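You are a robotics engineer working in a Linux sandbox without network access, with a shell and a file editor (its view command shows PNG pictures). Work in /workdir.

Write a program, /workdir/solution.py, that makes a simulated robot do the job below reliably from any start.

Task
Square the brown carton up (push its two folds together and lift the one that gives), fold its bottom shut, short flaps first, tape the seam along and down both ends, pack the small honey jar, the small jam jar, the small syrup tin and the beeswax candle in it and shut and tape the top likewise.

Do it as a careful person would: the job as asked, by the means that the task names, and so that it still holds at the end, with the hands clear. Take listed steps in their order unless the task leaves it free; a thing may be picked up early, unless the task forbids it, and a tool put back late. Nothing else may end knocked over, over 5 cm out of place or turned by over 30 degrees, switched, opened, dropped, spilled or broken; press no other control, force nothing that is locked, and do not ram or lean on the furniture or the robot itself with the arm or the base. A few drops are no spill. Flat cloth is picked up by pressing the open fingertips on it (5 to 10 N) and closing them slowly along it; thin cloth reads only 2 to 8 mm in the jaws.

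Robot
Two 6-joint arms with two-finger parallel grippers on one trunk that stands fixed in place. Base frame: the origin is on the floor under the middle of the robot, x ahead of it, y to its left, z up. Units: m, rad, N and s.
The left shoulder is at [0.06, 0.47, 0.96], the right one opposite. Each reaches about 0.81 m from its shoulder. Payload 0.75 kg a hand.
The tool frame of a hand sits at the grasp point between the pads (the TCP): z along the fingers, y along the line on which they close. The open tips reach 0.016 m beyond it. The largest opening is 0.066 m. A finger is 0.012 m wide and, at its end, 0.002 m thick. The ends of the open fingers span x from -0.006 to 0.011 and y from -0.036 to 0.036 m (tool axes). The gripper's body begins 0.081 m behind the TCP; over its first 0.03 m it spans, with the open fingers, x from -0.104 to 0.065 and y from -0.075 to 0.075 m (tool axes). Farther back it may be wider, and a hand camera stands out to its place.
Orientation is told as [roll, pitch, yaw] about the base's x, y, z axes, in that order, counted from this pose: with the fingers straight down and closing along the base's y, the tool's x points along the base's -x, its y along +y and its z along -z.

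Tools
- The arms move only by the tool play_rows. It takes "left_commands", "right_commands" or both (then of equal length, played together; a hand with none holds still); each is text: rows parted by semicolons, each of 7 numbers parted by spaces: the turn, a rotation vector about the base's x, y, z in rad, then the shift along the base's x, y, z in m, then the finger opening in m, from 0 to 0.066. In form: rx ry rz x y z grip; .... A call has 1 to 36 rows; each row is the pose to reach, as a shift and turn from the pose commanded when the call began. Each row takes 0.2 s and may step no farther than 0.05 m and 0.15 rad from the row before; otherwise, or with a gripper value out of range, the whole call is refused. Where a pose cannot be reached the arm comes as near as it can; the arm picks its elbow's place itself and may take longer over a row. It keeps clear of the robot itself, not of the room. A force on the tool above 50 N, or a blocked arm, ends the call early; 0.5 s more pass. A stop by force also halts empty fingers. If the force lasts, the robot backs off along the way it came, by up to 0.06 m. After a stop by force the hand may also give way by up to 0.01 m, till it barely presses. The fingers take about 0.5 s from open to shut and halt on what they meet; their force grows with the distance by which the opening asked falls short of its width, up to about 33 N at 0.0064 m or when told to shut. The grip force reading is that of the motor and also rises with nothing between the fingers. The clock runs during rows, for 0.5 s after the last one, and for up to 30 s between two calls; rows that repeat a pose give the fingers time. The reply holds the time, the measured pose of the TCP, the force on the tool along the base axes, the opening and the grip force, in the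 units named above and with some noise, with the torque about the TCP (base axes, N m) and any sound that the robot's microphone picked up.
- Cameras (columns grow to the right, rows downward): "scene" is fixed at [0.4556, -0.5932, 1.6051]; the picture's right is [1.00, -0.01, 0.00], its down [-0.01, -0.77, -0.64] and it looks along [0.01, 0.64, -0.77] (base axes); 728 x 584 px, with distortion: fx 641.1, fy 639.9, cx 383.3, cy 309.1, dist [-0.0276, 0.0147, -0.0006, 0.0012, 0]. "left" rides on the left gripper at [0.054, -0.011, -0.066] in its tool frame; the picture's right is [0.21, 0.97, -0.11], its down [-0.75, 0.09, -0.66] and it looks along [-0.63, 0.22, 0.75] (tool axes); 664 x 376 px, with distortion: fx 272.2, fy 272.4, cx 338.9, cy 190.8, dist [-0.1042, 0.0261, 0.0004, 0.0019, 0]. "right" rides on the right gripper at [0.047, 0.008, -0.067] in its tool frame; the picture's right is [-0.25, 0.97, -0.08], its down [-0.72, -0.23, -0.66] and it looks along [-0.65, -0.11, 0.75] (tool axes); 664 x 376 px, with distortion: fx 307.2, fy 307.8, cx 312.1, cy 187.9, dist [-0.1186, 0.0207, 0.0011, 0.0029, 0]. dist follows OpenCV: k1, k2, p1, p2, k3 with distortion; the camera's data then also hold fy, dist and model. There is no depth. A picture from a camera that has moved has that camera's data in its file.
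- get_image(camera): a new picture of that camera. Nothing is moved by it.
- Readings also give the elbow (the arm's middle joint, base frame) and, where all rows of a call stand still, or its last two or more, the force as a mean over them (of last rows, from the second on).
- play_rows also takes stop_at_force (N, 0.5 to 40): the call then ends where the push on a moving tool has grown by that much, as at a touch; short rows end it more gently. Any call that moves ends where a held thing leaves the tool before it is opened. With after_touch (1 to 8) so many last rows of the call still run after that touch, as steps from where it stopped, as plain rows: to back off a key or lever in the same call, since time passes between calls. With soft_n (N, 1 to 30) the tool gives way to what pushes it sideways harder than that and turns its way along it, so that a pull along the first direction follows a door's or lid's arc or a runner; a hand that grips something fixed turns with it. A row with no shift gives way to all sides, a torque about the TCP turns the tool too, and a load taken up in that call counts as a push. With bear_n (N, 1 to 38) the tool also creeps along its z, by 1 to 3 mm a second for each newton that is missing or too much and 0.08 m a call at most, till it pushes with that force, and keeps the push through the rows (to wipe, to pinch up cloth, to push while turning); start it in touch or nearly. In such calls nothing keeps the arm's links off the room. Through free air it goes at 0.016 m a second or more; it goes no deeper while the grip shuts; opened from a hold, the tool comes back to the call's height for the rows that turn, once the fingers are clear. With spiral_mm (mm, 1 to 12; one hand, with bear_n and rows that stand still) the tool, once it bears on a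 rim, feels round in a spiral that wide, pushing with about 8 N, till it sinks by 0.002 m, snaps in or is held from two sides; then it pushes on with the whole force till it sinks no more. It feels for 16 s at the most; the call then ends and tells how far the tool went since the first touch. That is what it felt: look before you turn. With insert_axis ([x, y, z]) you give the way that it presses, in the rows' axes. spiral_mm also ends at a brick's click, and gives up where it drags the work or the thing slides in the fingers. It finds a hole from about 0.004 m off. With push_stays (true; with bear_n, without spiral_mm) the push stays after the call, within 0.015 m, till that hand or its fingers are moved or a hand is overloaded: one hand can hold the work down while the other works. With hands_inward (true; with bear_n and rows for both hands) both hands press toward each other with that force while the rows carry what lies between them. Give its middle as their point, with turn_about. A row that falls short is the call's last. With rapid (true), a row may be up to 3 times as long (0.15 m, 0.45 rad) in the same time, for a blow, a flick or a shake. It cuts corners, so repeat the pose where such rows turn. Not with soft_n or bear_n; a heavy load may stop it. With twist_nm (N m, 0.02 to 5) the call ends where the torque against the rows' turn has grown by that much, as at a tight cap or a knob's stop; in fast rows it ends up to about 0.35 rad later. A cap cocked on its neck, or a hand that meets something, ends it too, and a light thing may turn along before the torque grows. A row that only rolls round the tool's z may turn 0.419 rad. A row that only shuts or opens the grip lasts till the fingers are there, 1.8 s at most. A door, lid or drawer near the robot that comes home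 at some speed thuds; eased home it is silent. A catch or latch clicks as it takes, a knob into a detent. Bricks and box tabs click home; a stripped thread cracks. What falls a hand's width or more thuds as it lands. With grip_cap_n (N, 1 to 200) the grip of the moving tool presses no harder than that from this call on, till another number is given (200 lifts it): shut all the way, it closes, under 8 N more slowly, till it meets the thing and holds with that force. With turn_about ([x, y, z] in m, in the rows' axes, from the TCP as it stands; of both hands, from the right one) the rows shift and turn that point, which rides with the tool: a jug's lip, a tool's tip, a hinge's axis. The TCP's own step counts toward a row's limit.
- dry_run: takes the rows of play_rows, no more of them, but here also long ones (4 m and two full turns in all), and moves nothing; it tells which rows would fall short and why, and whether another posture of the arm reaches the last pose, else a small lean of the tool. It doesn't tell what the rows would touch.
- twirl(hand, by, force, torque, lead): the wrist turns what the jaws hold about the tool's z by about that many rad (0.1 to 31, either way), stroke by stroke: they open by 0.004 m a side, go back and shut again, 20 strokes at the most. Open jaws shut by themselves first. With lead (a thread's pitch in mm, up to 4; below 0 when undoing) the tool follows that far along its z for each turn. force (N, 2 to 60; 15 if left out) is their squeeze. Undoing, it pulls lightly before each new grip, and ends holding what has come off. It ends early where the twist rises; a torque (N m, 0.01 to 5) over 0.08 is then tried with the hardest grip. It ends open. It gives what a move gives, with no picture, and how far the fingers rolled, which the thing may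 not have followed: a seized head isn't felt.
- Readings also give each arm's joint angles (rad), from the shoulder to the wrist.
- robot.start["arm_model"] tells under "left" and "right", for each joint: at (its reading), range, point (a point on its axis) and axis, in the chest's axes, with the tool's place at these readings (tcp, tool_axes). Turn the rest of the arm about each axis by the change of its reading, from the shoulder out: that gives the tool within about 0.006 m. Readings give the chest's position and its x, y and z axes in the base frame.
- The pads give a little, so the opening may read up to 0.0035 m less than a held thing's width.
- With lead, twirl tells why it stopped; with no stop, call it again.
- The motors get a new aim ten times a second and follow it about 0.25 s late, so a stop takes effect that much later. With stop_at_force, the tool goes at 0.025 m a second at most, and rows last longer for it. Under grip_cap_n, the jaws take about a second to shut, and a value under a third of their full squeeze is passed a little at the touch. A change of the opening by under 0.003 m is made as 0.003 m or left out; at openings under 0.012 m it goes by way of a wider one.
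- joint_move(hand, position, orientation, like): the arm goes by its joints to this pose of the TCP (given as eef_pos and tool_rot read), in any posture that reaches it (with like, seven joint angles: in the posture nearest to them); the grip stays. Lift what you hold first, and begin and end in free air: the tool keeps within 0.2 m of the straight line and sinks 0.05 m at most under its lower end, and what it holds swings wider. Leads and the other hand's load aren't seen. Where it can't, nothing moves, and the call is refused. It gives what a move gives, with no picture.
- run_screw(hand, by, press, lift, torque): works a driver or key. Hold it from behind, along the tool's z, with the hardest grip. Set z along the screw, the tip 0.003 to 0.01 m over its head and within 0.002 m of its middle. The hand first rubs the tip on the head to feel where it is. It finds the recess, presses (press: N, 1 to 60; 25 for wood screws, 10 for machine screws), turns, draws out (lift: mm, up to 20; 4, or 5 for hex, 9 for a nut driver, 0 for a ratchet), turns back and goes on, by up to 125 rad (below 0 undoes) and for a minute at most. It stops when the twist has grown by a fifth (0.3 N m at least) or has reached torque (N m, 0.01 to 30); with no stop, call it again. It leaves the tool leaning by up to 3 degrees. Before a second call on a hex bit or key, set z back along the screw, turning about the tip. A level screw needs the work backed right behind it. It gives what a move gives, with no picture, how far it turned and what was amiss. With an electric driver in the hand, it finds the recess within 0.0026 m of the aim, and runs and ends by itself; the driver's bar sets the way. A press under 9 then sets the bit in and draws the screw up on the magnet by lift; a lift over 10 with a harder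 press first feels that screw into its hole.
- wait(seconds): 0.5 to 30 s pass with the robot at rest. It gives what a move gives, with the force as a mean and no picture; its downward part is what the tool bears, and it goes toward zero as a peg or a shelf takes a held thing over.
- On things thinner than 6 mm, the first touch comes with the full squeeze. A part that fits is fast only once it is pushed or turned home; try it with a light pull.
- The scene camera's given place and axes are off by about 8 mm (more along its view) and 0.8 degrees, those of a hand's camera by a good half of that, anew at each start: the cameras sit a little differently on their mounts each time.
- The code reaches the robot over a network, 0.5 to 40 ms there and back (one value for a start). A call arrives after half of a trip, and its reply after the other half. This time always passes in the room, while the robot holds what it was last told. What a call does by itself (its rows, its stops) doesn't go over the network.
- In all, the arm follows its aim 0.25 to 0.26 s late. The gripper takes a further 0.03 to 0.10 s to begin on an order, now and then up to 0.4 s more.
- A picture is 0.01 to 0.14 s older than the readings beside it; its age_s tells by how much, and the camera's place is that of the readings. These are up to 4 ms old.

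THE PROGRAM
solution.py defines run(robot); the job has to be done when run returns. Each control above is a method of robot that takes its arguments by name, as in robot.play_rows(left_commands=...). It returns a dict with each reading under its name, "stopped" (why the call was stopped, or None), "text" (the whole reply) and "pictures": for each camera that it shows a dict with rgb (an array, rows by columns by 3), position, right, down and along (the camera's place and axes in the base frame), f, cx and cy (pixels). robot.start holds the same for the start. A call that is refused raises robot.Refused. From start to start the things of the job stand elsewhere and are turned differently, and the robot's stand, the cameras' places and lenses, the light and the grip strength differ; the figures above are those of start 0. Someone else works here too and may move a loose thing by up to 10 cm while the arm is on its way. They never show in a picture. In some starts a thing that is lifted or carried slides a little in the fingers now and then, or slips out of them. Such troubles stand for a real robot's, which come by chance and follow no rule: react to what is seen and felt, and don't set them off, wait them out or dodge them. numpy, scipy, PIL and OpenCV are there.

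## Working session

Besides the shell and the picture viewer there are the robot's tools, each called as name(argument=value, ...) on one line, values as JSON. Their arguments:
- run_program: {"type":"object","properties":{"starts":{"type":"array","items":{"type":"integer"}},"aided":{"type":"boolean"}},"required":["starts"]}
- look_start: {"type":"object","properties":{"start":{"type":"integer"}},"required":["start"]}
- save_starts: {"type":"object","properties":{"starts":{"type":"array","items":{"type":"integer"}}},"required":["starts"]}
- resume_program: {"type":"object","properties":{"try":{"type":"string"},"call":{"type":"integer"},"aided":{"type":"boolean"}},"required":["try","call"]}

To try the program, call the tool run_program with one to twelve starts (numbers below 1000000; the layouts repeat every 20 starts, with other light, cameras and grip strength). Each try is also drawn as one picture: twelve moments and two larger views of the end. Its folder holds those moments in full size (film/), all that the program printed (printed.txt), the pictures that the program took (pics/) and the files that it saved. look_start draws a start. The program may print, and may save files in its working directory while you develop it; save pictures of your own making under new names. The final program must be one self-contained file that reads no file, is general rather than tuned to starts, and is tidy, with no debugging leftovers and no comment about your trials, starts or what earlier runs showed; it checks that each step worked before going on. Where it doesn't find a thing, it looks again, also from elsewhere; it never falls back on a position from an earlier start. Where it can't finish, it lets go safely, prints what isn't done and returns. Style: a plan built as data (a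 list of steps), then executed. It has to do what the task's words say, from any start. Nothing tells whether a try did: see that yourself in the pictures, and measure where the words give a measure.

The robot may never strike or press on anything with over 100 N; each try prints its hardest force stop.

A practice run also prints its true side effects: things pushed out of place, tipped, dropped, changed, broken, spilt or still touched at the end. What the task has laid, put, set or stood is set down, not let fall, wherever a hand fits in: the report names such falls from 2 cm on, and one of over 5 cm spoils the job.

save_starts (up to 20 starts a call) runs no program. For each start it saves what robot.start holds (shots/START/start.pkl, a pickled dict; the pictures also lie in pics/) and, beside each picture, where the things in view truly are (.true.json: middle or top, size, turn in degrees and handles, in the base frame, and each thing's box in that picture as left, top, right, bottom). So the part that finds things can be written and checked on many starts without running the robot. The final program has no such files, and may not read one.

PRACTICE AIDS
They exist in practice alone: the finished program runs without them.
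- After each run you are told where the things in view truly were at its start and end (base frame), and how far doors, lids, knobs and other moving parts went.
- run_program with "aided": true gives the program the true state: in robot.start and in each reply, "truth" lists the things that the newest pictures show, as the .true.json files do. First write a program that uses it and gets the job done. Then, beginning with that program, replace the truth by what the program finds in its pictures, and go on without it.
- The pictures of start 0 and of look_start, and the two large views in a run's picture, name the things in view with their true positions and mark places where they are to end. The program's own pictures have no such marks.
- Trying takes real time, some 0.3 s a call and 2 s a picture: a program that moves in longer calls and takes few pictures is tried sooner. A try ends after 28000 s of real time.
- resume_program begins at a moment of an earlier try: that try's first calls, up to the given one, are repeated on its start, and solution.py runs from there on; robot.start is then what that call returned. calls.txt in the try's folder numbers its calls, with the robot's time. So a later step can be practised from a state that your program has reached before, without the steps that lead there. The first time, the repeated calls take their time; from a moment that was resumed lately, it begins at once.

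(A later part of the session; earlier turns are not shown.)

```bash
cd /workdir/dev; cat p6_work.py
```

```text
# ---------------------------------------------------------------- the worker

# Places from which the left hand looks (x, y, z, azimuth, tilt, roll); the right hand's are their mirror images.
HIGH_LOOKS = ((0.26, 0.33, 1.03, 0, 0, 0), (0.40, 0.30, 1.03, 0, 0, 0), (0.53, 0.32, 1.04, 0, 5, 0),
              (0.54, 0.50, 1.04, 0, 10, 0), (0.42, 0.56, 1.03, 0, 0, 0), (0.30, 0.44, 1.03, 20, 10, 0),
              (0.25, 0.57, 1.05, 20, 0, 0))
LOW_LOOKS = ((0.27, 0.07, 0.95, 10, 45, 135), (0.40, 0.18, 0.94, -50, 30, 90), (0.53, 0.15, 0.94, -90, 30, 90),
             (0.47, 0.19, 0.93, -130, 60, -90), (0.33, 0.17, 0.93, -90, 60, -90), (0.41, 0.07, 0.93, -90, 45, -135),
             (0.39, -0.02, 0.94, -30, 15, -90))
REST = (0.28, 0.44, 1.03, 0, 0, 0)
# Where a hand's camera sits, roughly, from the fingertips.
EYE = vec(0.048, 0, -0.083)


def mirrored(arm, x, y, z, azimuth, tilt, roll):
    return Pose((x, y * arm.side, z), aim(azimuth * arm.side, tilt, roll * arm.side))


def backed(pose, distance):
    return pose + pose.R[:, 2] * -distance


def variants(*options):
    """All combinations of the options, those that stray least from each one's first value coming first."""
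    picks = sorted(itertools.product(*(range(len(values)) for values in options)), key=norm)
    return [tuple(values[i] for values, i in zip(options, pick)) for pick in picks]


def opening_for(width):
    return min(width + 0.022, OPEN)


class Worker(Body):
    """The robot together with what it knows of the table."""

    def __init__(self, robot):
        super().__init__(robot)
        self.cameras = {arm: Camera(arm.name, arm) for arm in self.arms}
        self.cameras["scene"] = Camera("scene")
        self.items, self.gun, self.leaflet = make_things()
        self.flat = Thing("flat carton", [], [Part((0.274, 0.41), 0, 0.013, 0, -0.085)])
        self.carton = None
        self.table = Solid(Pose((0.6, 0, TABLE_GUESS - 0.4)), (0.4, 0.8, 0.4))
        self.level, self.spots = TABLE_GUESS, None
        self.held, self.attempt = {}, 0

    def other(self, arm):
        return self.right if arm is self.left else self.left

    def look(self, *eyes):
        cameras = [self.cameras[eye] for eye in eyes if eye in self.cameras]
        return [View(camera, self.robot.get_image(camera=camera.name)["pictures"][camera.name]) for camera in cameras]

    def obstacles(self, *but):
        things = (*self.items, self.gun, self.leaflet, self.flat, self.carton)
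        return ([STAND] + [self.table] * (self.table not in but)
                + [solid for thing in things if thing and thing not in but for solid in thing.solids()])

    def take(self, reply):
        super().take(reply)
        for arm in self.emptied():
            raise Trouble(f"the {self.held[arm][0].name} has left the fingers")

    def emptied(self):
        """The hands that have lost what they held."""
        return [arm for arm, (_, _, width) in self.held.items() if arm.width < width / 2]

    def way_to(self, arm, pose, opening):
        other = self.other(arm)
        solids = self.obstacles() + [Balls(arm_balls(other, other.q, other.width))]
        task = arm, arm.joints(pose, arm.q_sent), arm.width if arm in self.held else opening, solids
        return route(*task) or route(*task, 0.01, [*ring(0.04, 0.03, count=4), *ring(0.06, 0.2, count=4)])

    def travel(self, arm, pose, opening=None):
        """Brings one hand to the pose through free air."""
        opening = arm.grip if opening is None else opening
        way = self.way_to(arm, pose, opening)
        if way is None:
            raise Trouble(f"the {arm.name} hand finds no free way")
        path = [opening] * 2 * (opening < arm.grip) + [(arm.place(q), opening) for q in way]
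        pace = 0.55 if arm in self.held else 1
        self.go({arm: path + path[-1:]}, by_joints=True, step=0.045 * pace, turn=0.14 * pace)
        if arm.adrift:
            self.swing(arm, pose, arm.q_sent)

    def look_at(self, arm, target, distance, azimuth, pitch):
        """Brings the hand's camera to see the target between the open fingertips, and takes a picture."""
        solids = self.obstacles()
        for steeper, more in itertools.product((0, 10, 20, 30), (0, 15, -15, 30, -30)):
            turned = aim(azimuth + more * arm.side, 62 - pitch - steeper)
            pose = Pose(target, turned) @ Pose(vec(0.47, 0, -0.88) * (distance - 0.095))
            if (ease(arm, pose) > 0.05 and gap(arm_balls(arm, arm.joints(pose), OPEN), solids) > 0.02
                    and self.way_to(arm, pose, OPEN)):
                self.travel(arm, pose, OPEN); note('easiest', 'look', steeper, more)
                break
        else: note('easiest', 'look', 'none')
        return self.look(arm)

    def survey(self):
        """Looks the table over, calibrates arms and cameras on the flat carton and finds everything."""
        elsewhere = self.attempt * vec(-0.015, 0.02, 0.01, -6, 0, 0)
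        for arm in self.arms:
            self.swing(arm, mirrored(arm, *HIGH_LOOKS[0]))
        views, self.flat.place = [], None
        for number, place in enumerate(HIGH_LOOKS + elsewhere):
            self.go({arm: [(mirrored(arm, *place), OPEN)] * 2 for arm in self.arms}, by_joints=True, step=0.045, turn=0.14)
            views += self.look(*self.arms, *["scene"] * (number % 3 == 0))
        votes = Votes(views, self.level)
        locate(self.leaflet, votes, votes.grid[..., 0] > 0.5)
        for arm in self.arms:
            for place in (*LOW_LOOKS + elsewhere, REST):
                pose = mirrored(arm, *place)
                if ease(arm, pose) > 0 and gap(hand_balls(pose, OPEN), self.obstacles()) > 0.04:
                    self.travel(arm, pose)
                    views += self.look(arm)
        for camera in self.cameras.values():
            learn_cast(camera, [view for view in views if view.camera is camera])
        edges = self.find_flat(views, 600, list(self.cameras.values()))
        if not any(len(points) >= 55 and not view.camera.arm for view, (points, _, _) in zip(views, edges)):
            self.cameras.pop("scene", None)
            views = [view for view in views if view.camera.arm]
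        self.level = self.flat.place[2]
        votes = Votes(views, self.level)
        self.table, self.spots = find_table(votes, self.flat.frame)
        self.find([self.leaflet], votes)
        votes = Votes(views, self.level, self.leaflet.solids())
        if not (self.find([self.gun], votes) and self.find(self.items, votes)):
            raise Trouble("not all things are to be seen")

    def find_flat(self, views, least, cameras=()):
        """Places the flat carton by at least so many points on its outline, and returns those of each view."""
        score, place = rough_flat(views)
        if score < 0.15:
            raise Trouble("the flat carton is not to be seen")
        place[2] = self.level
        edges, misses = fit_flat(views, place, cameras); note("flat %.2f %d %.2f" % (score, len(misses), np.median(np.abs(misses))))
        if len(misses) < least or np.median(np.abs(misses)) > 0.4 + 0.3 * (not cameras):
            raise Trouble("the pictures disagree about the flat carton")
        self.flat.place = place
        return edges

    def find(self, things, votes):
        """Places the things so that together they fit the pictures best; tells whether all are to be seen."""
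        free = (votes.clear_of(self.obstacles(self.table, self.flat, *things), 0.015)
                & (self.table.distance(votes.grid - Z * 0.1) < 0))

        def share_out(order):
            allowed, total, shares = free, 0, {}
            for thing in order:
                shares[thing] = allowed
                score, place = votes.search(thing, allowed)
                allowed = allowed & (np.linalg.norm(votes.grid - place[:3], axis=-1) > 0.038)
                total += score
            return total, shares

        _, shares = max(map(share_out, itertools.permutations(things)), key=lambda result: result[0])
        return all([locate(thing, votes, allowed) for thing, allowed in shares.items()])

    def find_again(self, thing, views, radius):
        """Looks for the thing round where it was last known; of the yaws at which it looks alike, it keeps the nearest."""
        reach = radius + max(np.abs(points[:, :2]).max() for _, _, points in thing.probes)
        screens = self.leaflet.solids() + (self.carton.solids() if self.carton else [])
        known, period = thing.place, rad(thing.yaws.stop)
        is_there = self.find([thing], Votes(views, self.level, screens, known[:2] - reach, known[:2] + reach))
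        thing.place[3] += period * round((known[3] - thing.place[3]) / period)
        return is_there

    # ------------------------------------------------------------ planning moves

    def sweep(self, arm, path, near=RELAXED):
        """How much slack the joints keep along the path, and the balls that the arm sweeps."""
        pose, q, opening, slack, balls = None, None, arm.grip, 1.0, []
        for point in path:
            end, opening = waypoint(point, pose, opening)
            count = 1 + int(pose is not None and max(norm(end.p - pose.p) / 0.025, norm(logr(end.R @ pose.R.T)) / 0.2))
            for share in np.arange(1, count + 1) / count:
                between = pose.blend(end, share) if pose else end
                last, q = q, arm.joints(between, near)
                slack = min(slack, ease(arm, between, near), 1 - np.abs(q - last).max() if pose else 1)
                balls.append(arm_balls(arm, q, opening))
            if slack < 0:
                break
            pose = end
        return slack, np.vstack(balls)

    def easiest(self, arm, make, choices, solids=(), near=RELAXED):
        """Of the choices, the one for which the arm follows make(*choice) best; of equally good ones, the first."""
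        def cost(choice):
            slack, balls = self.sweep(arm, make(*choice), near)
            nearest = gap(balls[balls[:, 3] > 0.017], solids)
            if slack < 0.02 or nearest < -0.004:
                return math.inf
            return self.toll(balls) + 8 * max(0, 0.2 - slack) + 100 * max(0, 0.01 - nearest)

        total, choice = min(((cost(choice) + number / len(choices) / 2, choice) for number, choice in enumerate(choices)), default=(math.inf, None))
        if total == math.inf:
            raise Trouble(f"the {arm.name} hand finds no way to do it")
        note("easiest", make.__name__, choice, "%.1f" % total)
        return choice

    def in_the_way(self, balls):
        return [thing for thing in (*self.items, self.gun) if gap(balls, thing.solids()) < 0.008]

    def toll(self, balls):
        """What it costs to have these balls swept: things to move first, and nearness to what stays."""
        nearest = gap(balls, [STAND] + self.leaflet.solids())
        if nearest < 0.003:
            return math.inf
        return max(0, 0.02 - nearest) * 100 + sum(3 if thing is self.gun else 0.1 for thing in self.in_the_way(balls))

    # ------------------------------------------------------------ picking and placing

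    def stance_cost(self, arm, pose, opening, solids):
        """How awkward it is to bring the hand to this pose along its fingers."""
        slack = min(ease(arm, pose), ease(arm, backed(pose, 0.08)))
        if slack < 0.05:
            return math.inf
        balls = np.vstack([arm_balls(arm, arm.joints(backed(pose, back)), opening) for back in (0, 0.02, 0.05)])
        nearest = gap(balls, solids)
        if nearest < -0.002:
            return math.inf
        return max(0, 0.012 - nearest) * 80 + max(0, 0.4 - slack) + max(0, arm.strain(arm.joints(pose)) - 7.5) * 0.5

    def grasps(self, thing):
        """The ways to take the thing where it stands, the best first: (cost, arm, grip, width)."""
        solids = self.obstacles(thing, self.table)
        ways = [(cost + self.stance_cost(arm, thing.frame @ grip, opening_for(width), solids), arm, grip, width)
                for arm in self.arms for grip, width, cost in thing.grips()]
        return sorted((way for way in ways if way[0] < math.inf), key=lambda way: way[0])

    def pick(self, thing, choose):
        """Takes the thing in the way that choose() gives as (arm, grip, width, ...), having looked at it once more."""
        for _ in range(6):
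            choice = choose()
            arm, grip, width = choice[:3]
            opening, expected = opening_for(width), thing.frame @ grip
            vantages = [expected @ vantage for vantage in thing.vantages if ease(arm, expected @ vantage) > 0.04]
            self.travel(arm, max(vantages, key=lambda vantage: min((vantage @ EYE)[2] - self.level, 0.115)), opening)
            if not self.find_again(thing, self.look(arm, "scene"), 0.08):
                self.seek(thing, arm)
                continue
            grip = min((grip for grip, _, _ in thing.grips()), key=lambda grip: norm((thing.frame @ grip).R - expected.R))
            pose = thing.frame @ grip
            if (norm(pose.p - expected.p) > 0.025
                    or self.stance_cost(arm, pose, opening, self.obstacles(thing, self.table)) == math.inf):
                continue
            self.travel(arm, backed(pose, 0.05))
            self.settle({arm: backed(pose, 0.05)}, 0.003, 1)
            self.go({arm: [backed(arm.goal, -0.05)] * 2 + [0.0] * 4}, step=0.015)
            if abs(arm.width - width + 0.001) < 0.007:
                break
            self.go({arm: [opening] * 3 + [backed(pose, 0.08)]}, step=0.015)
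        else:
            raise Trouble(f"the fingers do not get hold of the {thing.name}")
        hand = thing.frame.inv() @ arm.pose
        askew = 0 if thing.is_round else (heading(hand.R[:, 1]) + 45) % 90 - 45
        closing = hand.R[:, 1]
        held = Pose(hand.p + closing * (closing @ (grip.p - hand.p)), spin(Z, -askew) @ hand.R).inv()
        self.held[arm], thing.place = (thing, held, width), None
        if not thing.home or (apart(thing.home, pose @ held) > 0.03 and not thing.is_astray):
            thing.home = pose @ held
        arm.bulk, arm.load = carried(thing.balls, held), (thing.weight, TIP @ held @ thing.balls[:, :3].mean(axis=0))
        self.heave(arm)
        return choice

    def heave(self, arm):
        """Lifts the hand a little. Where the stretched arm proves too weak for that, it draws the thing in over the table."""
        def room(pose):
            return min(gap(arm_balls(arm, arm.joints(pose), arm.width), self.obstacles(self.table)), 0.008)

        pose, bearable = arm.pose, math.inf
        for _ in range(8):
            self.go({arm: [pose + Z * 0.03]})
            if arm.pose.p[2] < pose.p[2] + 0.018:
                bearable = max(arm.strain(arm.q) - 1, 8.3)
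            if arm.strain(arm.q) < bearable:
                return
            inward = unit((arm.shoulder - pose.p) * (1, 1, 0)) * 0.02
            pose = max((pose + spin(Z, turn) @ inward for turn in (0, 30, -30, 60, -60, 90, -90)), key=room)

    def put(self, arm, frame):
        """Lowers the held thing from above the frame till it stands."""
        thing, held, _ = self.held[arm]
        above = frame @ held.inv() + Z * 0.018
        self.go({arm: [above] * 2}, step=0.012)
        self.settle({arm: above}, 0.003, 1)
        self.go({arm: [arm.pressing(arm.goal + Z * -0.018, Z * -(thing.weight + 2))] * 2}, step=0.005)
        standing = arm.pose @ held; note("put", thing.name, ints((standing.p - frame.p) * 1000))
        if standing.p[2] > frame.p[2] + 0.025:
            raise Trouble(f"something is under the {thing.name}")
        thing.place, thing.is_astray = np.r_[standing.p[:2], frame.p[2], rad(heading(standing.R[:, 0]))], False
        self.empty(arm)

    def release(self, arm):
        self.go({arm: [(arm.pose, min(arm.width + 0.011, OPEN))] * 3 + [arm.pose + Z * 0.05]}, step=0.012)

    def empty(self, arm):
        del self.held[arm]
        arm.bulk, arm.load = arm.bulk[:0], (0.0, np.zeros(3))

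    def seek(self, thing, arm):
        """Looks for a thing that has left its place, from more and more places."""
        views = self.look("scene")
        places = sorted(HIGH_LOOKS, key=lambda place: norm(mirrored(arm, *place).p - thing.place[:3]))
        for count, place in enumerate(places):
            self.travel(arm, mirrored(arm, *place), OPEN)
            views += self.look(arm)
            if count and self.find_again(thing, views, 0.06 + 0.04 * count):
                return
        raise Trouble(f"the {thing.name} is not to be seen")

    def parking(self, thing, wanted):
        """A grasp, and a frame on the table that leaves the wanted balls free."""
        solids = self.obstacles(thing, self.table)
        grasps = self.grasps(thing)[:8]
        options = []
        for turn in (0, 30, -30, 60, -60, 90, -90):
            R = spin(Z, turn) @ thing.frame.R
            points = self.spots[:, None] + thing.balls[:, :3] @ R.T
            room, spare = (np.min([solid.distance(points.reshape(-1, 3)).reshape(points.shape[:2]) - thing.balls[:, 3] for solid in group], axis=(0, 2))
                           for group in (solids, [Balls(wanted[wanted[:, 2] - wanted[:, 3] < self.level + 0.1])]))
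            way = np.linalg.norm(self.spots - thing.place[:3], axis=1)
            costs = way + abs(turn) / 1000 + 5 * (0.04 - room).clip(0) + 3 * (0.04 - spare).clip(0)
            options += [(costs[i], Pose(self.spots[i], R)) for i in np.flatnonzero((room > 0.015) & (spare > 0.022))]
        for _, frame in sorted(options, key=lambda option: option[0]):
            for _, arm, grip, width in grasps:
                pose = frame @ grip
                if (norm((pose.p - arm.shoulder)[:2]) < 0.62
                        and self.stance_cost(arm, pose, opening_for(width), solids) < 0.3):
                    return arm, grip, width, frame
        raise Trouble(f"there is no room to set the {thing.name} aside")

    def set_aside(self, thing, wanted):
        arm, _, _, frame = self.pick(thing, lambda: self.parking(thing, wanted))
        self.set_down(arm, frame)

    def set_down(self, arm, frame):
        self.travel(arm, frame @ self.held[arm][1].inv() + Z * 0.025)
        self.put(arm, frame)
        self.release(arm)
```

```bash
cd /workdir/dev; cat p4_carton.py p8_plan.py
```

```text
# ---------------------------------------------------------------- the opened carton

HALF_WIDTH, HALF_LENGTH, HALF_HEIGHT, FLAP, CARD = 0.0868, 0.1218, 0.0505, 0.0866, 0.0035
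SHORT_HINGE = 0.0467
LONG_FLAPS, SHORT_FLAPS = [0, 2], [1, 3]
ACROSS_SEAM = np.linspace(-0.048, 0.048, 25)
# Points round a panel, the ways along its edges and the ways out, as shares of its middle and its half sides.
PANEL_EDGES = np.stack([(X + out + along * share, along, out) for along, out in ((Y, Z), (Y, -Z), (Z, Y), (Z, -Y))
                        for share in np.linspace(-0.85, 0.85, 10 if along[1] else 5)], axis=1)


class Carton:
    """The opened carton. Its frame is at its middle, y along the seam and z toward the flaps that are worked on.

    Sides 0 to 3 face +x, +y, -x and -y. A flap's angle counts inward from upright.
    """

    def __init__(self, place):
        self.place = np.array(place, float)
        self.shear = np.zeros(1)
        self.flaps = np.zeros(4)
        self.lying = False
        self.on_flaps = True
        self.taped = False

    def moved(self, foot):
        """A copy that stands at this frame on the table."""
        carton = copy.deepcopy(self)
        carton.place = np.r_[foot.p, rad(heading(foot.R[:, 0]))]
        return carton

    @property
    def foot(self):
        """The frame on the table under its middle."""
        return table_frame(self.place)

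    @property
    def frame(self):
        return self.foot @ self.tipped(0 if self.lying else 90)

    @property
    def top(self):
        """The frame at the middle of the seam."""
        return self.frame @ Pose(Z * (HALF_HEIGHT + CARD / 2))

    def tipped(self, degrees):
        """Its frame over the table when it is raised so far from lying on its near wall."""
        side = HALF_WIDTH * math.cos(self.shear[0]) + CARD / 2
        end = HALF_HEIGHT + (FLAP if self.on_flaps else CARD / 2)
        return Pose(Z * (side * math.cos(rad(degrees)) + end * math.sin(rad(degrees))), spin(Y, degrees - 90))

    @property
    def skew(self):
        """How far the shear has shifted the far wall."""
        return HALF_WIDTH * vec(math.cos(self.shear[0]) - 1, math.sin(self.shear[0]), 0)

    def hinge(self, side):
        """The middle of a flap's hinge, half the hinge as a vector, and the way inward."""
        across_carton = HALF_WIDTH * vec(math.cos(self.shear[0]), math.sin(self.shear[0]), 0)
        middle, half = (across_carton, Y * HALF_LENGTH) if side in LONG_FLAPS else (Y * HALF_LENGTH, -across_carton)
        sign = 1 if side < 2 else -1
        height = HALF_HEIGHT if side in LONG_FLAPS else SHORT_HINGE
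        return middle * sign + Z * height, half * sign, unit(np.cross(Z, half * sign))

    def on_flap(self, side, degrees, reach, off=0.0, along=0.0):
        """A point off the outer face of a flap at this angle, that far from its hinge."""
        middle, half, inward = self.hinge(side)
        c, s = math.cos(rad(degrees)), math.sin(rad(degrees))
        return middle + unit(half) * along + reach * (c * Z + s * inward) + off * (s * Z - c * inward)

    def grip(self, side, degrees, end, tilt, roll=0):
        """The fingertips' pose that pinches a long flap from the left (1) or right (-1), at its very end if no short flap stands there."""
        hinge = Pose(self.hinge(side)[0], spin(Y, degrees * (side - 1)))
        return hinge @ Pose((0, end * (0.09 if self.flaps[2 - end] > 1 else 0.045), 0.057), aim(-90 * end, tilt, roll))

    def flap_through(self, side, point):
        """The angle of the flap whose outer face touches the point, and the point's distance from the hinge."""
        middle, _, inward = self.hinge(side)
        across_hinge, up = (point - middle) @ inward, (point - middle)[2]
        reach = math.hypot(across_hinge, up)
        return deg(math.atan2(across_hinge, up) + 0.003 / reach), reach

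    def resistance(self, side, point, extra=0.0):
        """The force at this point that bends the flap from where it rests to there."""
        angle, reach = self.flap_through(side, point)
        rest = deg(self.flaps[side])
        torque = np.interp(angle, (rest, 15 + rest + abs(rest) / 2), (0, 0.28 if side in LONG_FLAPS else 0.2)) + extra
        return (self.on_flap(side, angle, 0, -1) - self.on_flap(side, angle, 0)) * torque / reach

    def panels(self):
        """Walls, then flaps, each as its middle and two half sides in the base frame."""
        walls, flaps = [], []
        depth = HALF_HEIGHT + FLAP * self.on_flaps
        for side, angle in enumerate(self.flaps):
            middle, half, inward = self.hinge(side)
            up = Z * (middle[2] + depth - 0.004 * (self.on_flaps and side in SHORT_FLAPS)) / 2
            out = (math.cos(angle) * Z + math.sin(angle) * inward) * FLAP / 2
            walls.append((middle - up, half, up))
            flaps.append((middle + out, half - unit(half) * 0.0038, out))
        frame = self.frame
        return np.array(walls + flaps) @ frame.R.T + np.outer((1, 0, 0), frame.p)

    def solids(self):
        return [Solid(Pose(middle, np.column_stack([unit(a), unit(b), unit(np.cross(a, b))])), (norm(a), norm(b), CARD / 2))
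                for middle, a, b in self.panels()]

    def edges(self):
        """Points on the edges of all panels, the ways along the edges and the ways out from them."""
        return (PANEL_EDGES[:, None] @ self.panels()).reshape(3, -1, 3)


def edge_field(view, blur):
    """The way that edges run round each pixel, as a complex number of twice their angle; about 1 long on a clear edge."""
    colours = contrasts(view.smooth)
    slope = np.gradient(colours, axis=0) - 1j * np.gradient(colours, axis=1)
    field = np.sum(slope ** 2, axis=2) / (np.sum(np.abs(slope) ** 2, axis=2) + 0.01)
    return cv2.GaussianBlur(np.dstack([field.real, field.imag]), (0, 0), blur) @ (1, 1j) * math.hypot(1, blur * 0.7)


def edge_fit(carton, fields, shifts=np.zeros((1, 3))):
    """For each shift of the carton and each point on its edges: how clearly a view shows it, or nan where none could."""
    (points, along, _), solids, fits = carton.edges(), carton.solids(), []
    for view, field in fields.items():
        pose = view.pose
        seen = in_sight(points, pose.p, solids)
        run = (view.project(points[seen] + along[seen] * 0.01, pose) - view.project(points[seen], pose)) @ (1, 1j)
        pixels = view.project(points[seen] + shifts[:, None], pose)
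        columns, rows = np.moveaxis(np.clip(pixels + 0.5, 0, view.size - 1).astype(int), -1, 0)
        fit = (field[rows, columns] * np.exp(-2j * np.angle(run))).real
        fits.append(np.where(view.holds(pixels) & view.shows(pixels), fit.clip(0, 1), np.nan))
    return np.hstack(fits)


def search_place(carton, views, count):
    """Tries places, turns and shears so many steps round those that the carton is thought to have, and keeps the best."""
    fields, steps = {view: edge_field(view, 4) for view in views}, np.arange(-count, count + 1)
    shifts = lattice(steps * 0.01, steps * 0.01, [0]).reshape(-1, 3)
    trials = itertools.product(carton.place + np.outer(steps, (0, 0, 0, rad(4))), carton.shear + np.unique(steps // 2)[:, None] * rad(6))
    results = []
    for carton.place, carton.shear in trials:
        gains = np.nansum(edge_fit(carton, fields, shifts) - 0.2, axis=1)
        results.append((gains.max(), carton.place + np.r_[shifts[gains.argmax()], 0], carton.shear))
    _, carton.place, carton.shear = max(results, key=lambda result: result[0])


def search_flaps(carton, fields):
    """Tries each flap at all angles and keeps the best; in doubt, the one that it is thought to have."""
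    for side in LONG_FLAPS + SHORT_FLAPS + LONG_FLAPS:
        expected, results = carton.flaps[side], []
        for carton.flaps[side] in np.radians(range(-40, 131, 4)):
            surprise = min(abs(carton.flaps[side] - expected), 1.0)
            results.append((np.nansum(edge_fit(carton, fields) - 0.3) - 5 * surprise, carton.flaps[side]))
        carton.flaps[side] = max(results)[1]


def refine_carton(carton, views):
    """Fits place, shear and flap angles to the edges that lie near to where they are thought to be."""
    def misses():
        points = carton.edges()[0]
        return np.concatenate([np.sum((view.project(points[good], pose) - found) * weights, axis=1)
                               for view, pose, (good, found, weights) in zip(views, poses, matches)])

    poses = [view.pose for view in views]
    unknowns = [(values, values.copy(), spreads) for values, spreads in
                ((carton.place, vec(0.02, 0.02, 1e-5, 0.1)), (carton.shear, vec(0.1)), (carton.flaps, np.full(4, 1e-4 if carton.taped else 0.05)))]
    for reach in (0.008, 0.005, 0.003):
        points, along, out = carton.edges()
        matches = []
        for view, pose in zip(views, poses):
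            found, normals, span, change = strongest_edges(view, points, along, out, reach)
            good = (change > 0.25) & view.holds(found) & in_sight(points, pose.p, carton.solids())
            matches.append((good, found[good], (normals / (1 + span / 2)[:, None])[good]))
        adjust(unknowns, misses)


def fit_carton(carton, views, count):
    """How well the views show the edges of a copy of the carton that is fitted to them, from 0 to 1, and that copy."""
    carton, fields = copy.deepcopy(carton), {view: edge_field(view, 2) for view in views}
    search_place(carton, views, count)
    refine_carton(carton, views)
    if not carton.taped:
        search_flaps(carton, fields)
    refine_carton(carton, views)
    fit = edge_fit(carton, fields)
    return np.nansum(fit) / max(np.isfinite(fit).sum(), 150), carton


def tape_seen(carton, views):
    """For rows of points across the seam, from one end wall over the top to the other: where the views show tape, and where anything."""
    end = HALF_LENGTH + CARD / 2
    seam = np.vstack([stroke((0, -end, -0.022), (0, -end, -0.008), 3), stroke(Y * -0.11, Y * 0.11, 19), stroke((0, end, -0.012), (0, end, -0.038), 3)])
    points = carton.top @ (seam[:, None] + np.outer(ACROSS_SEAM, X))
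    taped = shown = False
    for view in views:
        pixels = view.project(points)
        seen = view.holds(pixels) & view.shows(pixels) & in_sight(points, view.pose.p, carton.solids())
        taped, shown = taped | seen & (view.tones(pixels)[..., :2].sum(axis=-1) > 0.75), shown | seen
    return taped, shown


def is_whole(taped, shown):
    """Whether the tape that is seen lies over all of the seam and down both ends."""
    middle = len(ACROSS_SEAM) // 2
    return taped[:, middle].mean() >= 0.7 and not (shown & ~taped)[:, middle].any()


# ---------------------------------------------------------------- the plan

Step = collections.namedtuple("Step", "name act check", defaults=(None,))
TRIES = 5
# Ranges of a flap's angle.
UP, OUT, HALF_DOWN, DOWN_IN = (-45, 30), (-45, 3), (32, 100), (68, 140)


def make_plan(job):
    def shutting(face):
        return [Step(f"fold the {face}'s first short flap", job.fold_first, partial(job.expect, 6, UP, DOWN_IN, UP)),
                Step(f"fold the {face}'s other flaps", job.fold_long, partial(job.expect, 6, HALF_DOWN, DOWN_IN, HALF_DOWN, DOWN_IN)),
                Step(f"tape the {face}", job.tape, job.check_tape)]

    return [Step("find the carton, the things and the tape gun", job.survey),
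            Step("square the carton up", job.square_up, partial(job.expect, 60)),
            Step("stand the carton bottom up", job.stand_up, partial(job.expect, 50)),
            *shutting("bottom"),
            Step("turn the carton over", job.turn_over, partial(job.expect, 8, UP, UP, UP, UP)),
            Step("bend the top's long flaps out", job.flare, partial(job.expect, 8, OUT, UP, OUT, UP)),
            *(Step(f"pack the {item.name}", partial(job.pack, item), partial(job.check_packed, item)) for item in job.items),
            *shutting("top"),
            Step("take the hands clear", job.clear_hands)]


def succeeds(job, name, *actions):
    """Runs the actions till one of them fails, and tells what went wrong."""
    try:
        for action in filter(None, actions):
            action()
    except (Trouble, job.robot.Refused, ValueError) as trouble:
        print(f"Could not {name}: {trouble}"); note("TROUBLE", name, [f.lineno for f in traceback.extract_tb(trouble.__traceback__)][1:-1], str(trouble)[:90])
        return False
    return True


def carry_out(job, step):
    job.firmness = 1.0
    for job.attempt in range(TRIES):
        if succeeds(job, step.name, step.act, step.check):
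            return True
        if not any(succeeds(job, "take the hands clear", job.clear_hands) for _ in range(3)):
            break
    return False


def run(robot):
    job = Job(robot)
    undone = list(itertools.dropwhile(partial(carry_out, job), make_plan(job)))
    print("Not done: " + "; ".join(step.name for step in undone) if undone else "The job is done.")
```

```bash
cd /workdir/dev; sed -n 1,330p p7_job.py
```

```text
# ---------------------------------------------------------------- the job

# Where the carton is worked on: the azimuth of its seam, and the y and the least x of its middle.
MIDWAY, ACROSS, ASLANT, DRAWN_IN = (90, 0.0, 0.41), (90, -0.04, 0.41), (133, -0.07, 0.41), (128, -0.08, 0.35)
# The posture in which the right wrist bends through to its other side, with the gun hanging nose down.
GUN_UP = vec(0.0, -0.05, 1.85, 0, 0.3, -0.5)
GUN_READY = GUN_UP * (1, 1, 1, 1, -1, 1)
# Stations of the gun's roller: y along the seam, z over the top, and by how many degrees the handle leads.
WALL = HALF_LENGTH + 0.014
BESIDE_WALL = (-WALL - 0.03, -0.036, -50)
ROUND_EDGE = [(-WALL - 0.012, 0.016, -45), (-WALL + 0.003, 0.038, -20), (-0.107, 0.036, 0)]
# Places in the carton that the left short flap passes when it is folded in.
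SLOTS = ((0.034, -0.07), (-0.03, -0.052), (0.036, 0.003), (-0.034, 0.011))


def path_of(arm, beats):
    return [point for beat in beats.values() for point in beat.get(arm, ())]


def apart(frame, other):
    """How far the carton's ends move from one frame to the other."""
    return max(norm(frame @ end - other @ end) for end in (Y * HALF_LENGTH, Y * -HALF_LENGTH))


def standing(frame, shear=0.0, on_flaps=True):
    carton = Carton(np.r_[frame.p, rad(heading(frame.R[:, 0]))])
    carton.shear[0], carton.on_flaps = rad(shear), on_flaps
    return carton


class Job(Worker):

    def __init__(self, robot):
        super().__init__(robot)
        self.packed, self.give, self.tape_aim = {}, 0.0, 0.0
        self.views, self.inspected = [], None

    def workplace(self, azimuth, y, least_x=0.41):
        """A frame on the table for the carton, its seam at this azimuth, as near to the robot as the table's edge allows."""
        for x in np.arange(least_x, 0.53, 0.005):
            frame = Pose((x, y, self.level), spin(Z, azimuth - 90))
            if self.table.distance(frame @ ring(0.095, -0.1)).max() < 0:
                break
        return frame

    def squaring(self, x, stop_turn=0, pry_turn=0, pry_tilt=32):
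        """The moves that open the flat carton out; x is where along the folds the hands work."""
        left, right = self.arms
        frame = self.flat.frame @ Pose(X * x)

        def stop(y, z):
            return frame @ Pose((0, y, z), aim(-90 + stop_turn, 42, -90))

        def pry(y, z, angle=0):
            tilt = np.interp(angle, (55, 116), (32, pry_tilt))
            return frame @ Pose((0, y, z), aim(90 + pry_turn, tilt, 90)) @ Pose(Y * OPEN / 2)

        def lift(*stages):
            return [pry(-0.12 - radius * math.cos(rad(angle)), CARD + radius * math.sin(rad(angle)), angle) for angle, radius in stages]

        return {"ready": {left: [(stop(0.13, 0.03), 0.0)], right: [(pry(-0.303, 0.03), OPEN)]},
                "down": {left: [stop(0.13, 0.001)], right: [pry(-0.303, 0.01)]},
                "touch": {left: [stop(0.122, 0.001)], right: [pry(-0.289, 0.01)]},
                "crack": {left: [stop(0.122, 0.001)], right: lift((8, 0.169), (16, 0.169), (24, 0.169))},
                "lift": {left: [stop(0.123, 0.001)], right: lift((40, 0.169), (55, 0.169))},
                "erect": {left: [stop(0.125, 0.001)], right: lift((70, 0.16), (82, 0.159), (96, 0.158))},
                "give way": {left: [stop(0.155, 0.04), (stop(0.27, 0.12), OPEN)]},
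                "overbend": {right: lift((106, 0.157), (116, 0.157), (125, 0.159), *[(131, 0.161)] * 3,
                                         (122, 0.17), (109, 0.176), (96, 0.18), (88, 0.21))}}

    def crack_open(self, beats, force):
        """Pushes the folds together at the level of their creases and lifts the right one, if it gives."""
        left, right = self.arms

        def squeeze(beat, push):
            inward = {left: -self.flat.frame.R[:, 1], right: unit(beat[left][-1].p - beat[right][-1] @ (Y * -OPEN / 2))}
            self.go({arm: [arm.pressing(pose, (inward[arm] - Z * 0.18) * push) + Z * trims[arm] for pose in path + path[-1:]]
                     for arm, path in beat.items()}, step=0.007); self.say("touch", F=self.flat.frame)
            return ((left.pose.p - right.pose @ (Y * -OPEN / 2)) @ self.flat.frame.R)[1:]

        trims = {left: 0, right: 0}
        squeeze(beats["down"], 0)
        for share in (0.25, 0.5, 0.75, 1):
            squeeze({arm: [beats["down"][arm][0].blend(beats["touch"][arm][0], share)] for arm in self.arms}, 0)
            for arm in self.arms:
                trims[arm] += 0.6 * (beats["touch"][arm][0].p[2] - arm.pose.p[2])
        squeeze(beats["touch"], 4)
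        span = norm(squeeze(beats["touch"], force))
        if abs(span - 0.411) > 0.01:
            raise Trouble("a hand has missed its fold")
        given = span - norm(squeeze(beats["crack"], force)); note("span %.4f given %.4f" % (span, given))
        if given < 0.003:
            squeeze(beats["touch"], 7)
            squeeze(beats["down"], 0)
            raise Trouble("the fold does not give")
        if given > 0.022 or abs(norm(squeeze(beats["lift"], 7) - (0.24, 0)) - 0.171) > 0.009:
            raise Trouble("a hand has slipped off its fold")

    def square_up(self):
        left, right = self.arms
        if self.attempt:
            views, self.carton = self.look("scene"), None
            for arm, place in itertools.product(self.arms, (*HIGH_LOOKS[:3], REST)):
                self.travel(arm, mirrored(arm, *place), OPEN)
                views += self.look(arm)
            self.find_flat(views, 100)
        x, *pry = self.easiest(right, lambda x, *pry: path_of(right, self.squaring(x, 0, *pry)),
                               variants((0, -0.025, 0.025), (0, 12, -12, 24, -24), (32, 45, 58)))
        stop = self.easiest(left, lambda *stop: path_of(left, self.squaring(x, *stop)), variants((0, 12, -12, 24, 36)))
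        beats = self.squaring(x, *stop, *pry)
        self.make_room({arm: path_of(arm, beats) for arm in self.arms},
                       np.c_[self.flat.frame @ stroke((-0.12, 0.12, 0.02), (0.12, 0.12, 0.02), 16), [0.02] * 16])
        self.mark("parked")
        for arm, [(pose, opening)] in beats["ready"].items():
            self.travel(arm, pose, opening)
        self.crack_open(beats, (16 + 2 * self.attempt) * self.firmness)
        flat, self.flat.place = self.flat.frame, None
        for name, beat in list(beats.items())[5:]:
            self.go(beat, step=0.03 if name == "give way" else 0.014); self.say(name, F=flat)
        self.carton = standing(flat @ Pose(Y * -0.049), -25)
        self.carton.lying = True

    def working_room(self):
        """Balls that cover the table where the carton is worked on."""
        spots = lattice(np.linspace(-0.07, 0.07, 4), np.linspace(-0.17, 0.17, 8), [0.04]).reshape(-1, 3)
        frames = [self.workplace(*place) for place in stroke(MIDWAY, ASLANT, 3)]
        return np.vstack([np.c_[frame @ spots, np.full(len(spots), 0.045)] for frame in frames]
                         + [self.sweep(arm, path)[1] for arm, path in self.flipping(frames[0], frames[0]).items()])

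    def make_room(self, paths, *more):
        """Sets aside what stands in the way of the hands' paths, of more balls or of later work."""
        wanted = np.vstack([self.sweep(arm, path)[1] for arm, path in paths.items()] + [self.working_room(), *more])
        for item in self.in_the_way(wanted):
            if item is not self.gun:
                self.set_aside(item, wanted)

    def track(self, views):
        """Fits the model of the carton to the views; tells whether they show it."""
        fit, carton = fit_carton(self.carton, views, 4)
        if fit < 0.6 or apart(carton.frame, self.carton.frame) > 0.035:
            fit, carton = max((fit, carton), fit_carton(self.carton, views, 11), key=lambda result: result[0])
        if fit > 0.48:
            self.carton = carton
        note("fit %.2f" % fit)
        return fit > 0.48

    def inspect(self, *arms):
        """Looks at the carton, each hand toward its own end wall, and brings the model of it up to date."""
        if self.inspected == self.reply["clock"]:
            return
        target, self.views = self.carton.frame @ (Z * 0.015), []
        for distance, spread, pitch in ((0.38, 38, 45), (0.43, 55, 60)):
            for arm in arms or self.arms:
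                inward = heading(self.carton.frame.R[:, 1] * -arm.side)
                azimuth = np.clip(heading(target - arm.shoulder), inward - spread, inward + spread)
                self.views += self.look_at(arm, target, distance, azimuth, pitch)
            self.views += self.look("scene")
            if self.track(self.views):
                self.inspected = self.reply["clock"]
                return
        raise Trouble("the carton is not to be seen as it should be")

    def expect(self, shear, *flaps):
        """Checks that the carton is no more out of square than that, and that each flap's angle is within its range."""
        self.inspect(*(arm for arm in self.arms if not arm.has_card))
        if abs(deg(self.carton.shear[0])) > shear:
            raise Trouble("the carton is not square")
        for name, angle, (low, high) in zip(("far", "left", "near", "right"), np.degrees(self.carton.flaps), flaps):
            if not low <= angle <= high:
                raise Trouble(f"the {name} flap stands at {angle:.0f} degrees")

    def work(self, paths, step=0.012):
        """Goes along the paths at a pace fit for touching things."""
        self.go({arm: path + path[-1:] for arm, path in paths.items()}, step=step, turn=0.1); self.peek()

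    def pinch(self, arm, pose, opening, *then):
        self.travel(arm, backed(pose, 0.05), opening)
        self.go({arm: [pose, pose, *then] + [0.0] * 4}, step=0.015); self.say("pinch %.4f" % arm.width, [arm], F=self.carton.frame)
        if not arm.has_card:
            raise Trouble("the fingers missed the flap")

    def let_go(self, arm):
        self.go({arm: [0.03] * 3 + [backed(arm.goal, 0.05)]}, step=0.02)

    def stand_up(self):
        """Takes the lying carton by its upper bottom flap and tips it onto its top flaps; the hand keeps hold of it."""
        self.inspect()
        right, lying = self.right, self.carton
        foot = lying.hinge(2)[0] - Z * (2 * HALF_HEIGHT + FLAP)

        def tipping(tilt, y, azimuth):
            grip = Pose(lying.on_flap(0, 0, FLAP - 0.028, 0, -0.04) - foot, aim(90, tilt))
            start = Pose(lying.frame @ foot, lying.foot.R)
            end = self.workplace(azimuth, y) @ Pose(foot * (1, 1, 0) - lying.skew)
            path = [start.blend(end, share) @ Pose(Z * lift, spin(Y, angle - 90)) @ grip for angle, share, lift in
                    ((20, 0, 0), (35, 0.2, 0.02), (50, 0.55, 0.02), (65, 0.9, 0.015), (75, 1.05, 0.008), (83, 1.03, 0.002), (90, 1, 0))]
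            astride = Pose(lying.frame @ (grip.p + foot), path[0].R)
            return [backed(astride, 0.05), astride, *path, backed(path[-1], 0.05)]

        tilt, y, azimuth = self.easiest(right, tipping, variants((20, 10, 30, 0), (-0.04, -0.06, -0.09, -0.12), (100, 90)))
        _, astride, raised, *path, _ = tipping(tilt, y, azimuth)
        self.pinch(right, astride, OPEN, 0.016, 0.016, raised)
        self.carton = standing(self.workplace(azimuth, y) @ Pose(lying.skew * -0.65), deg(lying.shear[0]) * 0.65)
        try:
            self.work({right: path})
            self.inspect(self.left)
        except Trouble:
            self.carton = lying
            raise

    def bending(self, arm, side, path, extra=0.0):
        """Aims that move the fingertips along the path over a flap with the push that its crease takes."""
        frame = self.carton.frame
        return [arm.pressing(pose, frame.R @ self.carton.resistance(side, frame.inv() @ pose.p, extra)) for pose in path]

    def against(self, arm, hold, side, path):
        """Aims that keep the pinching hand at its hold while the other one bends a flap along the path."""
        frame = self.carton.frame
        return [arm.pressing(hold, frame.R @ self.carton.resistance(side, frame.inv() @ pose.p) * (-0.7, -0.7, 0)) for pose in path]

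    def carry(self, paths, opening, force, carton):
        """Clamps the carton between both hands at the paths' second poses and lets go of it at their last but one."""
        self.make_room(paths)
        for arm, path in paths.items():
            self.travel(arm, path[0], opening)
        self.settle({arm: path[0] for arm, path in paths.items()}, 0.003, 1)
        pushes = [unit(b.p - a.p) * force for a, b in zip(paths[self.left], paths[self.right])][1:]
        self.work({arm: [path[1], arm.pressing(path[1], pushes[0] * arm.side)] for arm, path in paths.items()})
        self.carton = carton
        self.work({arm: [arm.pressing(pose, push * arm.side) for pose, push in zip(path[1:-1], pushes)] for arm, path in paths.items()})
        self.go({arm: path[-2:] for arm, path in paths.items()}, step=0.01)

    def slide(self, target):
        """With a hand at each end wall, turns the carton like the target frame and then pushes it there along its seam."""
        start, paths = self.carton.foot, {}
        height = self.carton.top.p[2] - self.level - 0.028
        frames = [start.blend(Pose(start.p, target.R), share) for share in np.linspace(0, 1, 5)] + [target]
        for arm in self.arms:
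            def sliding(tilt, lean):
                hand = spin(-Y, lean) @ aim(-90 * arm.side, tilt)
                return [frame @ Pose((0, arm.side * (HALF_LENGTH + off), height), hand)
                        for frame, off in ((start, 0.03), *((frame, 0.006) for frame in frames), (target, 0.03))]

            paths[arm] = sliding(*self.easiest(arm, sliding, variants((50, 41, 32), (0, 15, -15, 30))))
        self.carry(paths, OPEN, 3 * len(self.packed), self.carton.moved(target))

    def drag(self, target, again):
        """Draws the carton over the table to the target frame by a long flap; the fuller it is, the more it trails the hand.

        The nearer hand is preferred, and when it is done again, the one whose end has stayed behind.
        """
        def preference(arm):
            end = Y * HALF_LENGTH * arm.side
            return -norm(start @ end - goal @ end) if again else norm(arm.shoulder - start.p)

        carton, start, goal = self.carton, self.carton.frame, self.carton.moved(target).frame
        shares = np.linspace(0, 1 + 0.005 * len(self.packed) / max(apart(start, goal), 0.06), 6)
        for arm, side in itertools.product(sorted(self.arms, key=preference), (2, 0)):
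            def dragging(tilt, roll):
                path = [start.blend(goal, share) @ carton.grip(side, deg(carton.flaps[side]), arm.side, tilt, roll) for share in (*shares, 1)]
                return [backed(path[0], 0.05), *path, backed(path[-1], 0.05)]

            others = [solid for number, solid in enumerate(carton.solids()) if number != 4 + side]
            choices = [choice for choice in variants((30, 40, 20, 50, 60), (0, 180)) if gap(hand_balls(dragging(*choice)[1], 0.03), others) > 0]
            with contextlib.suppress(Trouble):
                _, *path, _ = dragging(*self.easiest(arm, dragging, choices))
                break
        else:
            raise Trouble("no hand can draw the carton to its workplace")
        self.pinch(arm, path[0], 0.03); note("easiest", "packing - drag d")
        self.carton = carton.moved(target)
        self.work({arm: path}, step=0.01)
        self.let_go(arm)

    def bring(self, station, leeway):
        """Makes sure that the carton stands near enough to a workplace. Drawn along its seam it might tip, so that way it is slid."""
        target = self.workplace(*station)
        for again in range(4):
            self.inspect()
            way = apart(self.carton.foot, target)
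            if way < leeway + 0.003 * again:
                return
            if abs((target.inv() @ self.carton.foot.p)[1]) > 0.8 * way:
                self.slide(target)
            else:
                self.drag(target, again)
        raise Trouble("the carton does not stay at its workplace")

    def fold_first(self):
        """With the right hand holding the far flap, pushes the carton square and folds the left short flap so far in that it stays down."""
        left, right = self.arms
        if not right.has_card:
            self.bring(ACROSS, 0.03)

            def gripped(tilt):
                pose = self.carton.frame @ self.carton.grip(0, deg(self.carton.flaps[0]), -1, tilt)
                return [backed(pose, 0.05), pose]

            self.pinch(right, gripped(*self.easiest(right, gripped, variants((20, 30, 40, 48))))[1], 0.05)
        self.inspect(left)
        clearance = 0.03 + HALF_WIDTH * abs(math.tan(self.carton.shear[0]))
        carton = standing(self.carton.foot @ Pose(self.carton.skew), 0, self.carton.on_flaps)
        carton.flaps, hold = self.carton.flaps, right.goal

        def push(angle, off=0.003):
            reach, tilt, x = (np.interp(angle, (22, 60, 92, 112, 145), values) for values in
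                              ((0.066, 0.066, 0.06, 0.046, 0.038), (52, 52, 62, 48, 21), (0.032, 0.028, 0.028, 0.01, 0.002)))
            return carton.frame @ Pose(carton.on_flap(1, angle, reach, off, -x), aim(-90, tilt))

        self.travel(left, push(0, clearance), OPEN)
        self.carton = carton
        self.work({left: [push(0)]})
        for angles, opening, extra in (((15, 30), OPEN, 0), ((45, 60, 75, 90), 0.056, 0), ((105, 120, 133, 145), 0.05, 0), ((145,), 0.05, 0.15)):
            path = [push(angle) for angle in angles]
            self.work({left: [(pose, opening) for pose in self.bending(left, 1, path, extra)], right: self.against(right, hold, 1, path)}, step=0.01)
        self.work({left: [push(120), push(90), push(80, 0.04)], right: [hold]}, step=0.02)
        carton.flaps[1] = rad(84)
        self.let_go(right)

    def fold_long(self):
        """The left hand turns the far flap over the short ones, which the right hand presses down by turns; then the near flap follows."""
        left, right = self.arms
        self.bring(ACROSS, 0.05); self.mark("across")
        carton = self.carton
        frame = carton.frame

        def gripped(tilt, *angles):
            return [frame @ carton.grip(0, angle, 1, tilt, 180) for angle in angles or (0, 25, 50, 74)]
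```

```bash
cd /workdir/dev; sed -n 520,700p p7_job.py
```

```text
        top = self.run_seam(top, stroke((-0.04, 0.012, 0), (0.095, 0.012, 28), 6))
        top = top @ Pose(Z * np.clip(self.roller_over(top)[2] - 0.012, -0.01, 0.003))
        self.roll(top, [(0.119, 0.012, 28)], Z * -8)
        self.roll(top, [(0.124, 0.036, 35), (WALL, 0.038, 60), (WALL + 0.015, 0.01, 65), (WALL + 0.012, -0.009, 65)])
        self.work({left: [lower, hold_again, left.pressing(hold_again, Z * -22 * self.firmness)]}, step=0.02)
        down = [over_stand(z) for z in (-0.007, -0.027, -0.046)]
        self.run_wall(top, down, 4.5, 10)
        for station in (down[-1] + vec(0.022, 0, -13), (0.175, -0.035, 30), (0.175, 0.07, 30)):
            self.roll(top, [station])
        self.go({left: [hold_again, lower, aside]}, step=0.02)

    def taping_place(self):
        """The aslant workplace, drawn in as far as the gun needs to start clear of the leaflet."""
        for place in stroke(ASLANT, DRAWN_IN, 5):
            gun = standing(self.workplace(*place), 0, self.carton.on_flaps).top @ self.gun.rolling(*BESIDE_WALL)
            if gap(carried(self.gun.balls, gun), self.leaflet.solids()) > 0.03:
                break
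        return place

    def tape(self):
        """Lays a strip, unless a whole one is there already, and leaves the gun where it came from."""
        if not self.attempt:
            self.tape_aim = 0.005
        if not (self.carton.taped and is_whole(*self.tape_found())):
            self.bring(self.taping_place(), 0.06 if self.carton.taped else 0.025); self.mark("aslant")
            self.travel(self.left, mirrored(self.left, *REST))
            self.take_gun(); self.mark("gun")
            self.lay_tape(); self.mark("laid")
        elif self.gun.is_astray:
            self.lift_gun()
        self.return_gun()

    def tape_found(self):
        self.inspect()
        taped, shown = tape_seen(self.carton, self.views)
        self.carton.taped = taped.any(axis=1).mean() > 0.6
        return taped, shown

    def check_tape(self):
        """Checks the strip; if it lies to one side, a next one is aimed better."""
        taped, shown = self.tape_found()
        if self.carton.taped:
            self.tape_aim -= np.sum(taped * ACROSS_SEAM) / taped.sum()
        note("tape", "".join(".#"[int(a)] if b else " " for a, b in zip(taped[:, 12], shown[:, 12])), "aim %.4f" % self.tape_aim)
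        if not is_whole(taped, shown):
            raise Trouble("the tape has gaps")

    # ------------------------------------------------------------ turning over and packing

    def flipping(self, start, end):
        """The paths on which the level fingers clamp the end walls, lift the carton and roll it half a turn."""
        stages = [(start, 0.109, 0, 0.03), (start, 0.109, 0, 0), *((start.blend(end, turn / 180), 0.195, turn, 0) for turn in range(0, 181, 15)),
                  (end, 0.082, 180, 0), (end, 0.092, 180, 0.025)]
        return {arm: [foot @ Pose((0, arm.side * (HALF_LENGTH + 0.002 + off), height),
                                  aim(-90 * arm.side, 90 if 0 < turn < 180 else 86, 180 + arm.side * (turn - 25)))
                      for foot, height, turn, off in stages] for arm in self.arms}

    def turn_over(self):
        """Brings the carton to where both hands can clamp it, and rolls it onto its taped bottom."""
        place = self.workplace(*MIDWAY)
        self.inspect()
        if apart(self.carton.foot, place) > 0.04:
            self.slide(place)
            self.inspect(); self.mark("across")
        self.carry(self.flipping(self.carton.foot, place), 0.05, 10, standing(place, 0, False))

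    def flare(self):
        """Bends both long flaps a little outward, so that a hand passes between them."""
        self.bring(ACROSS, 0.06)
        carton, paths = self.carton, {}
        for arm, side in zip(self.arms, (2, 0)):
            def flaring(tilt, turn):
                stages = [(angle, 0.066) for angle in (deg(carton.flaps[side]) + 22, -10, -36, -36, 5)] + [(10, 0.11)]
                return [carton.frame @ Pose(carton.on_flap(side, *stage, -0.004), aim(turn - 90 * arm.side, tilt)) for stage in stages]

            paths[arm] = flaring(*self.easiest(arm, flaring, variants((38, 30, 44), (0, -15, -30))))
            self.travel(arm, paths[arm][0], 0.0)
        self.work(paths)
        carton.flaps[LONG_FLAPS] = rad(-11)

    def packing(self, item, limit=4.0):
        """A grasp of the item, and a frame in a free slot at which that hand can set it down."""
        floor = self.carton.frame @ Pose(Z * (1.5 * CARD - HALF_HEIGHT))
        walls = self.carton.solids()
        others = [part.solid(floor @ place) for other, place in self.packed.items() for part in other.parts]
        slots = [slot for slot in SLOTS[:2 if len(self.packed) < 2 else 4] if all(norm(place.p[:2] - slot) > 0.03 for place in self.packed.values())]
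        kinds = {(arm, *grip.R[2].round(2), width): (cost, arm, grip, width) for cost, arm, grip, width in self.grasps(item)[::-1]}
        options = []
        for (cost, arm, grip, width), slot, azimuth in itertools.product(kinds.values(), slots, range(0, 360, 15)):
            place = Pose((*slot, 0), spin(Z, azimuth - heading(grip.R[:, 2])))
            pose = floor @ place @ grip
            slack = min(ease(arm, pose + Z * rise) for rise in (0, 0.1, 0.21))
            if slack > 0.04 and gap(carried(item.balls, floor @ place), others) > 0:
                balls = np.vstack([hand_balls(pose + Z * rise, width + 0.008) for rise in np.arange(0, 0.1, 0.015)])
                strain = arm.strain(arm.joints(pose + Z * 0.21))
                tightness = (200 * max(0, 0.016 - gap(balls, walls)) + 30 * max(0, 0.005 - gap(balls, others))
                             + 3 * max(0, strain - 8.1))
                if tightness < limit:
                    options.append((cost + tightness + max(0, 0.3 - slack), arm, grip, width, floor, place))
        if not options:
            raise Trouble(f"no hand gets the {item.name} into the carton")
        return min(options, key=lambda option: option[0])[1:]

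    def shift_for(self, plan, side):
        """Leaves the carton where it is or draws it to where the plan works out, toward that side if it can; tells whether it does."""
        here = self.carton.place
        for y in (None, *vec(0.06, 0.09, 0.02, -0.02, -0.06, -0.09) * side):
            station = (90, y) if y else None
            if station:
                self.carton.place = np.r_[self.workplace(*station).p, 0]
            try:
                plan()
            except Trouble:
                continue
            finally:
                self.carton.place = here
            if station:
                self.bring(station, 0.02)
            return True
        return False

    def pack(self, item):
        if item in self.packed:
            return
        side = np.sign(item.place[1])
        self.inspect()
        if not any(self.shift_for(lambda: self.packing(item, limit), side) for limit in (1.2, 2.2)):
            wanted = np.c_[[self.workplace(90, 0.09 * side).p, item.frame.p], (0.15, 0.02)]
            self.shift_for(lambda: self.parking(item, wanted), -side)
            self.set_aside(item, wanted)
            self.shift_for(lambda: self.packing(item, 2.2), side)
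        arm, _, _, floor, place = self.pick(item, lambda: self.packing(item))
        pose = floor @ place @ self.held[arm][1].inv()
        if ease(arm, arm.goal + Z * 0.05) > 0.02:
            self.go({arm: [arm.goal + Z * 0.05]}, step=0.01)
        self.travel(self.other(arm), mirrored(self.other(arm), *REST))
        self.travel(arm, pose + Z * 0.21)
        self.go({arm: [pose + Z * 0.09] * 2}, step=0.02)
        self.settle({arm: pose + Z * 0.09}, 0.002, 2)
        self.put(arm, floor @ place)
        self.packed[item], item.home, item.place = place, item.frame, None
        self.release(arm); self.mark("put")
        self.go({arm: [pose + Z * 0.18]})

    def check_packed(self, item):
        """Checks that the spot where the item was felt to stand lies between the carton's walls as they are now seen."""
        self.inspect()
        if np.any(np.abs(self.carton.frame.inv() @ item.home.p)[:2] > (HALF_WIDTH, HALF_LENGTH)):
            item.place = np.r_[item.home.p[:2], self.level, 0]
            del self.packed[item]
            raise Trouble(f"the {item.name} is not in the carton")

    def back_off(self, arm):
        """Takes all push off the hand, lets go of card, and draws the hand back or up from what it touches."""
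        def room(shift):
            return [gap(hand_balls(arm.pose + shift * share, arm.width), self.obstacles()) for share in (0, 0.25, 0.5, 0.75, 1)]

        self.go({arm: [arm.pose] + [0.03] * 3 * arm.has_card})
        shift = max(arm.pose.R[:, 2] * -0.045 + Z * 0.01, Z * 0.05, key=lambda shift: sum(room(shift)))
        if room(shift)[0] < 0.01:
            self.go({arm: [arm.pose + shift]}, step=0.015)

    def clear_hands(self):
        """Sets down what the hands hold, looks for what they have lost and brings them to rest."""
        lost = {arm: self.held[arm] for arm in self.emptied()}
        for arm, (thing, held, _) in lost.items():
            thing.place = np.r_[(arm.pose @ held).p[:2], self.level, 0]
            self.empty(arm)
        for arm in self.arms:
            with contextlib.suppress(Trouble):
                self.back_off(arm)
            if arm is self.right:
                self.return_gun()
            if arm in self.held:
                self.set_down(arm, self.held[arm][0].home)
            if arm in lost:
                thing = lost[arm][0]
                self.seek(thing, arm)
                thing.is_astray = apart(thing.frame, thing.home) > 0.035
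            self.travel(arm, mirrored(arm, *REST), OPEN)
```

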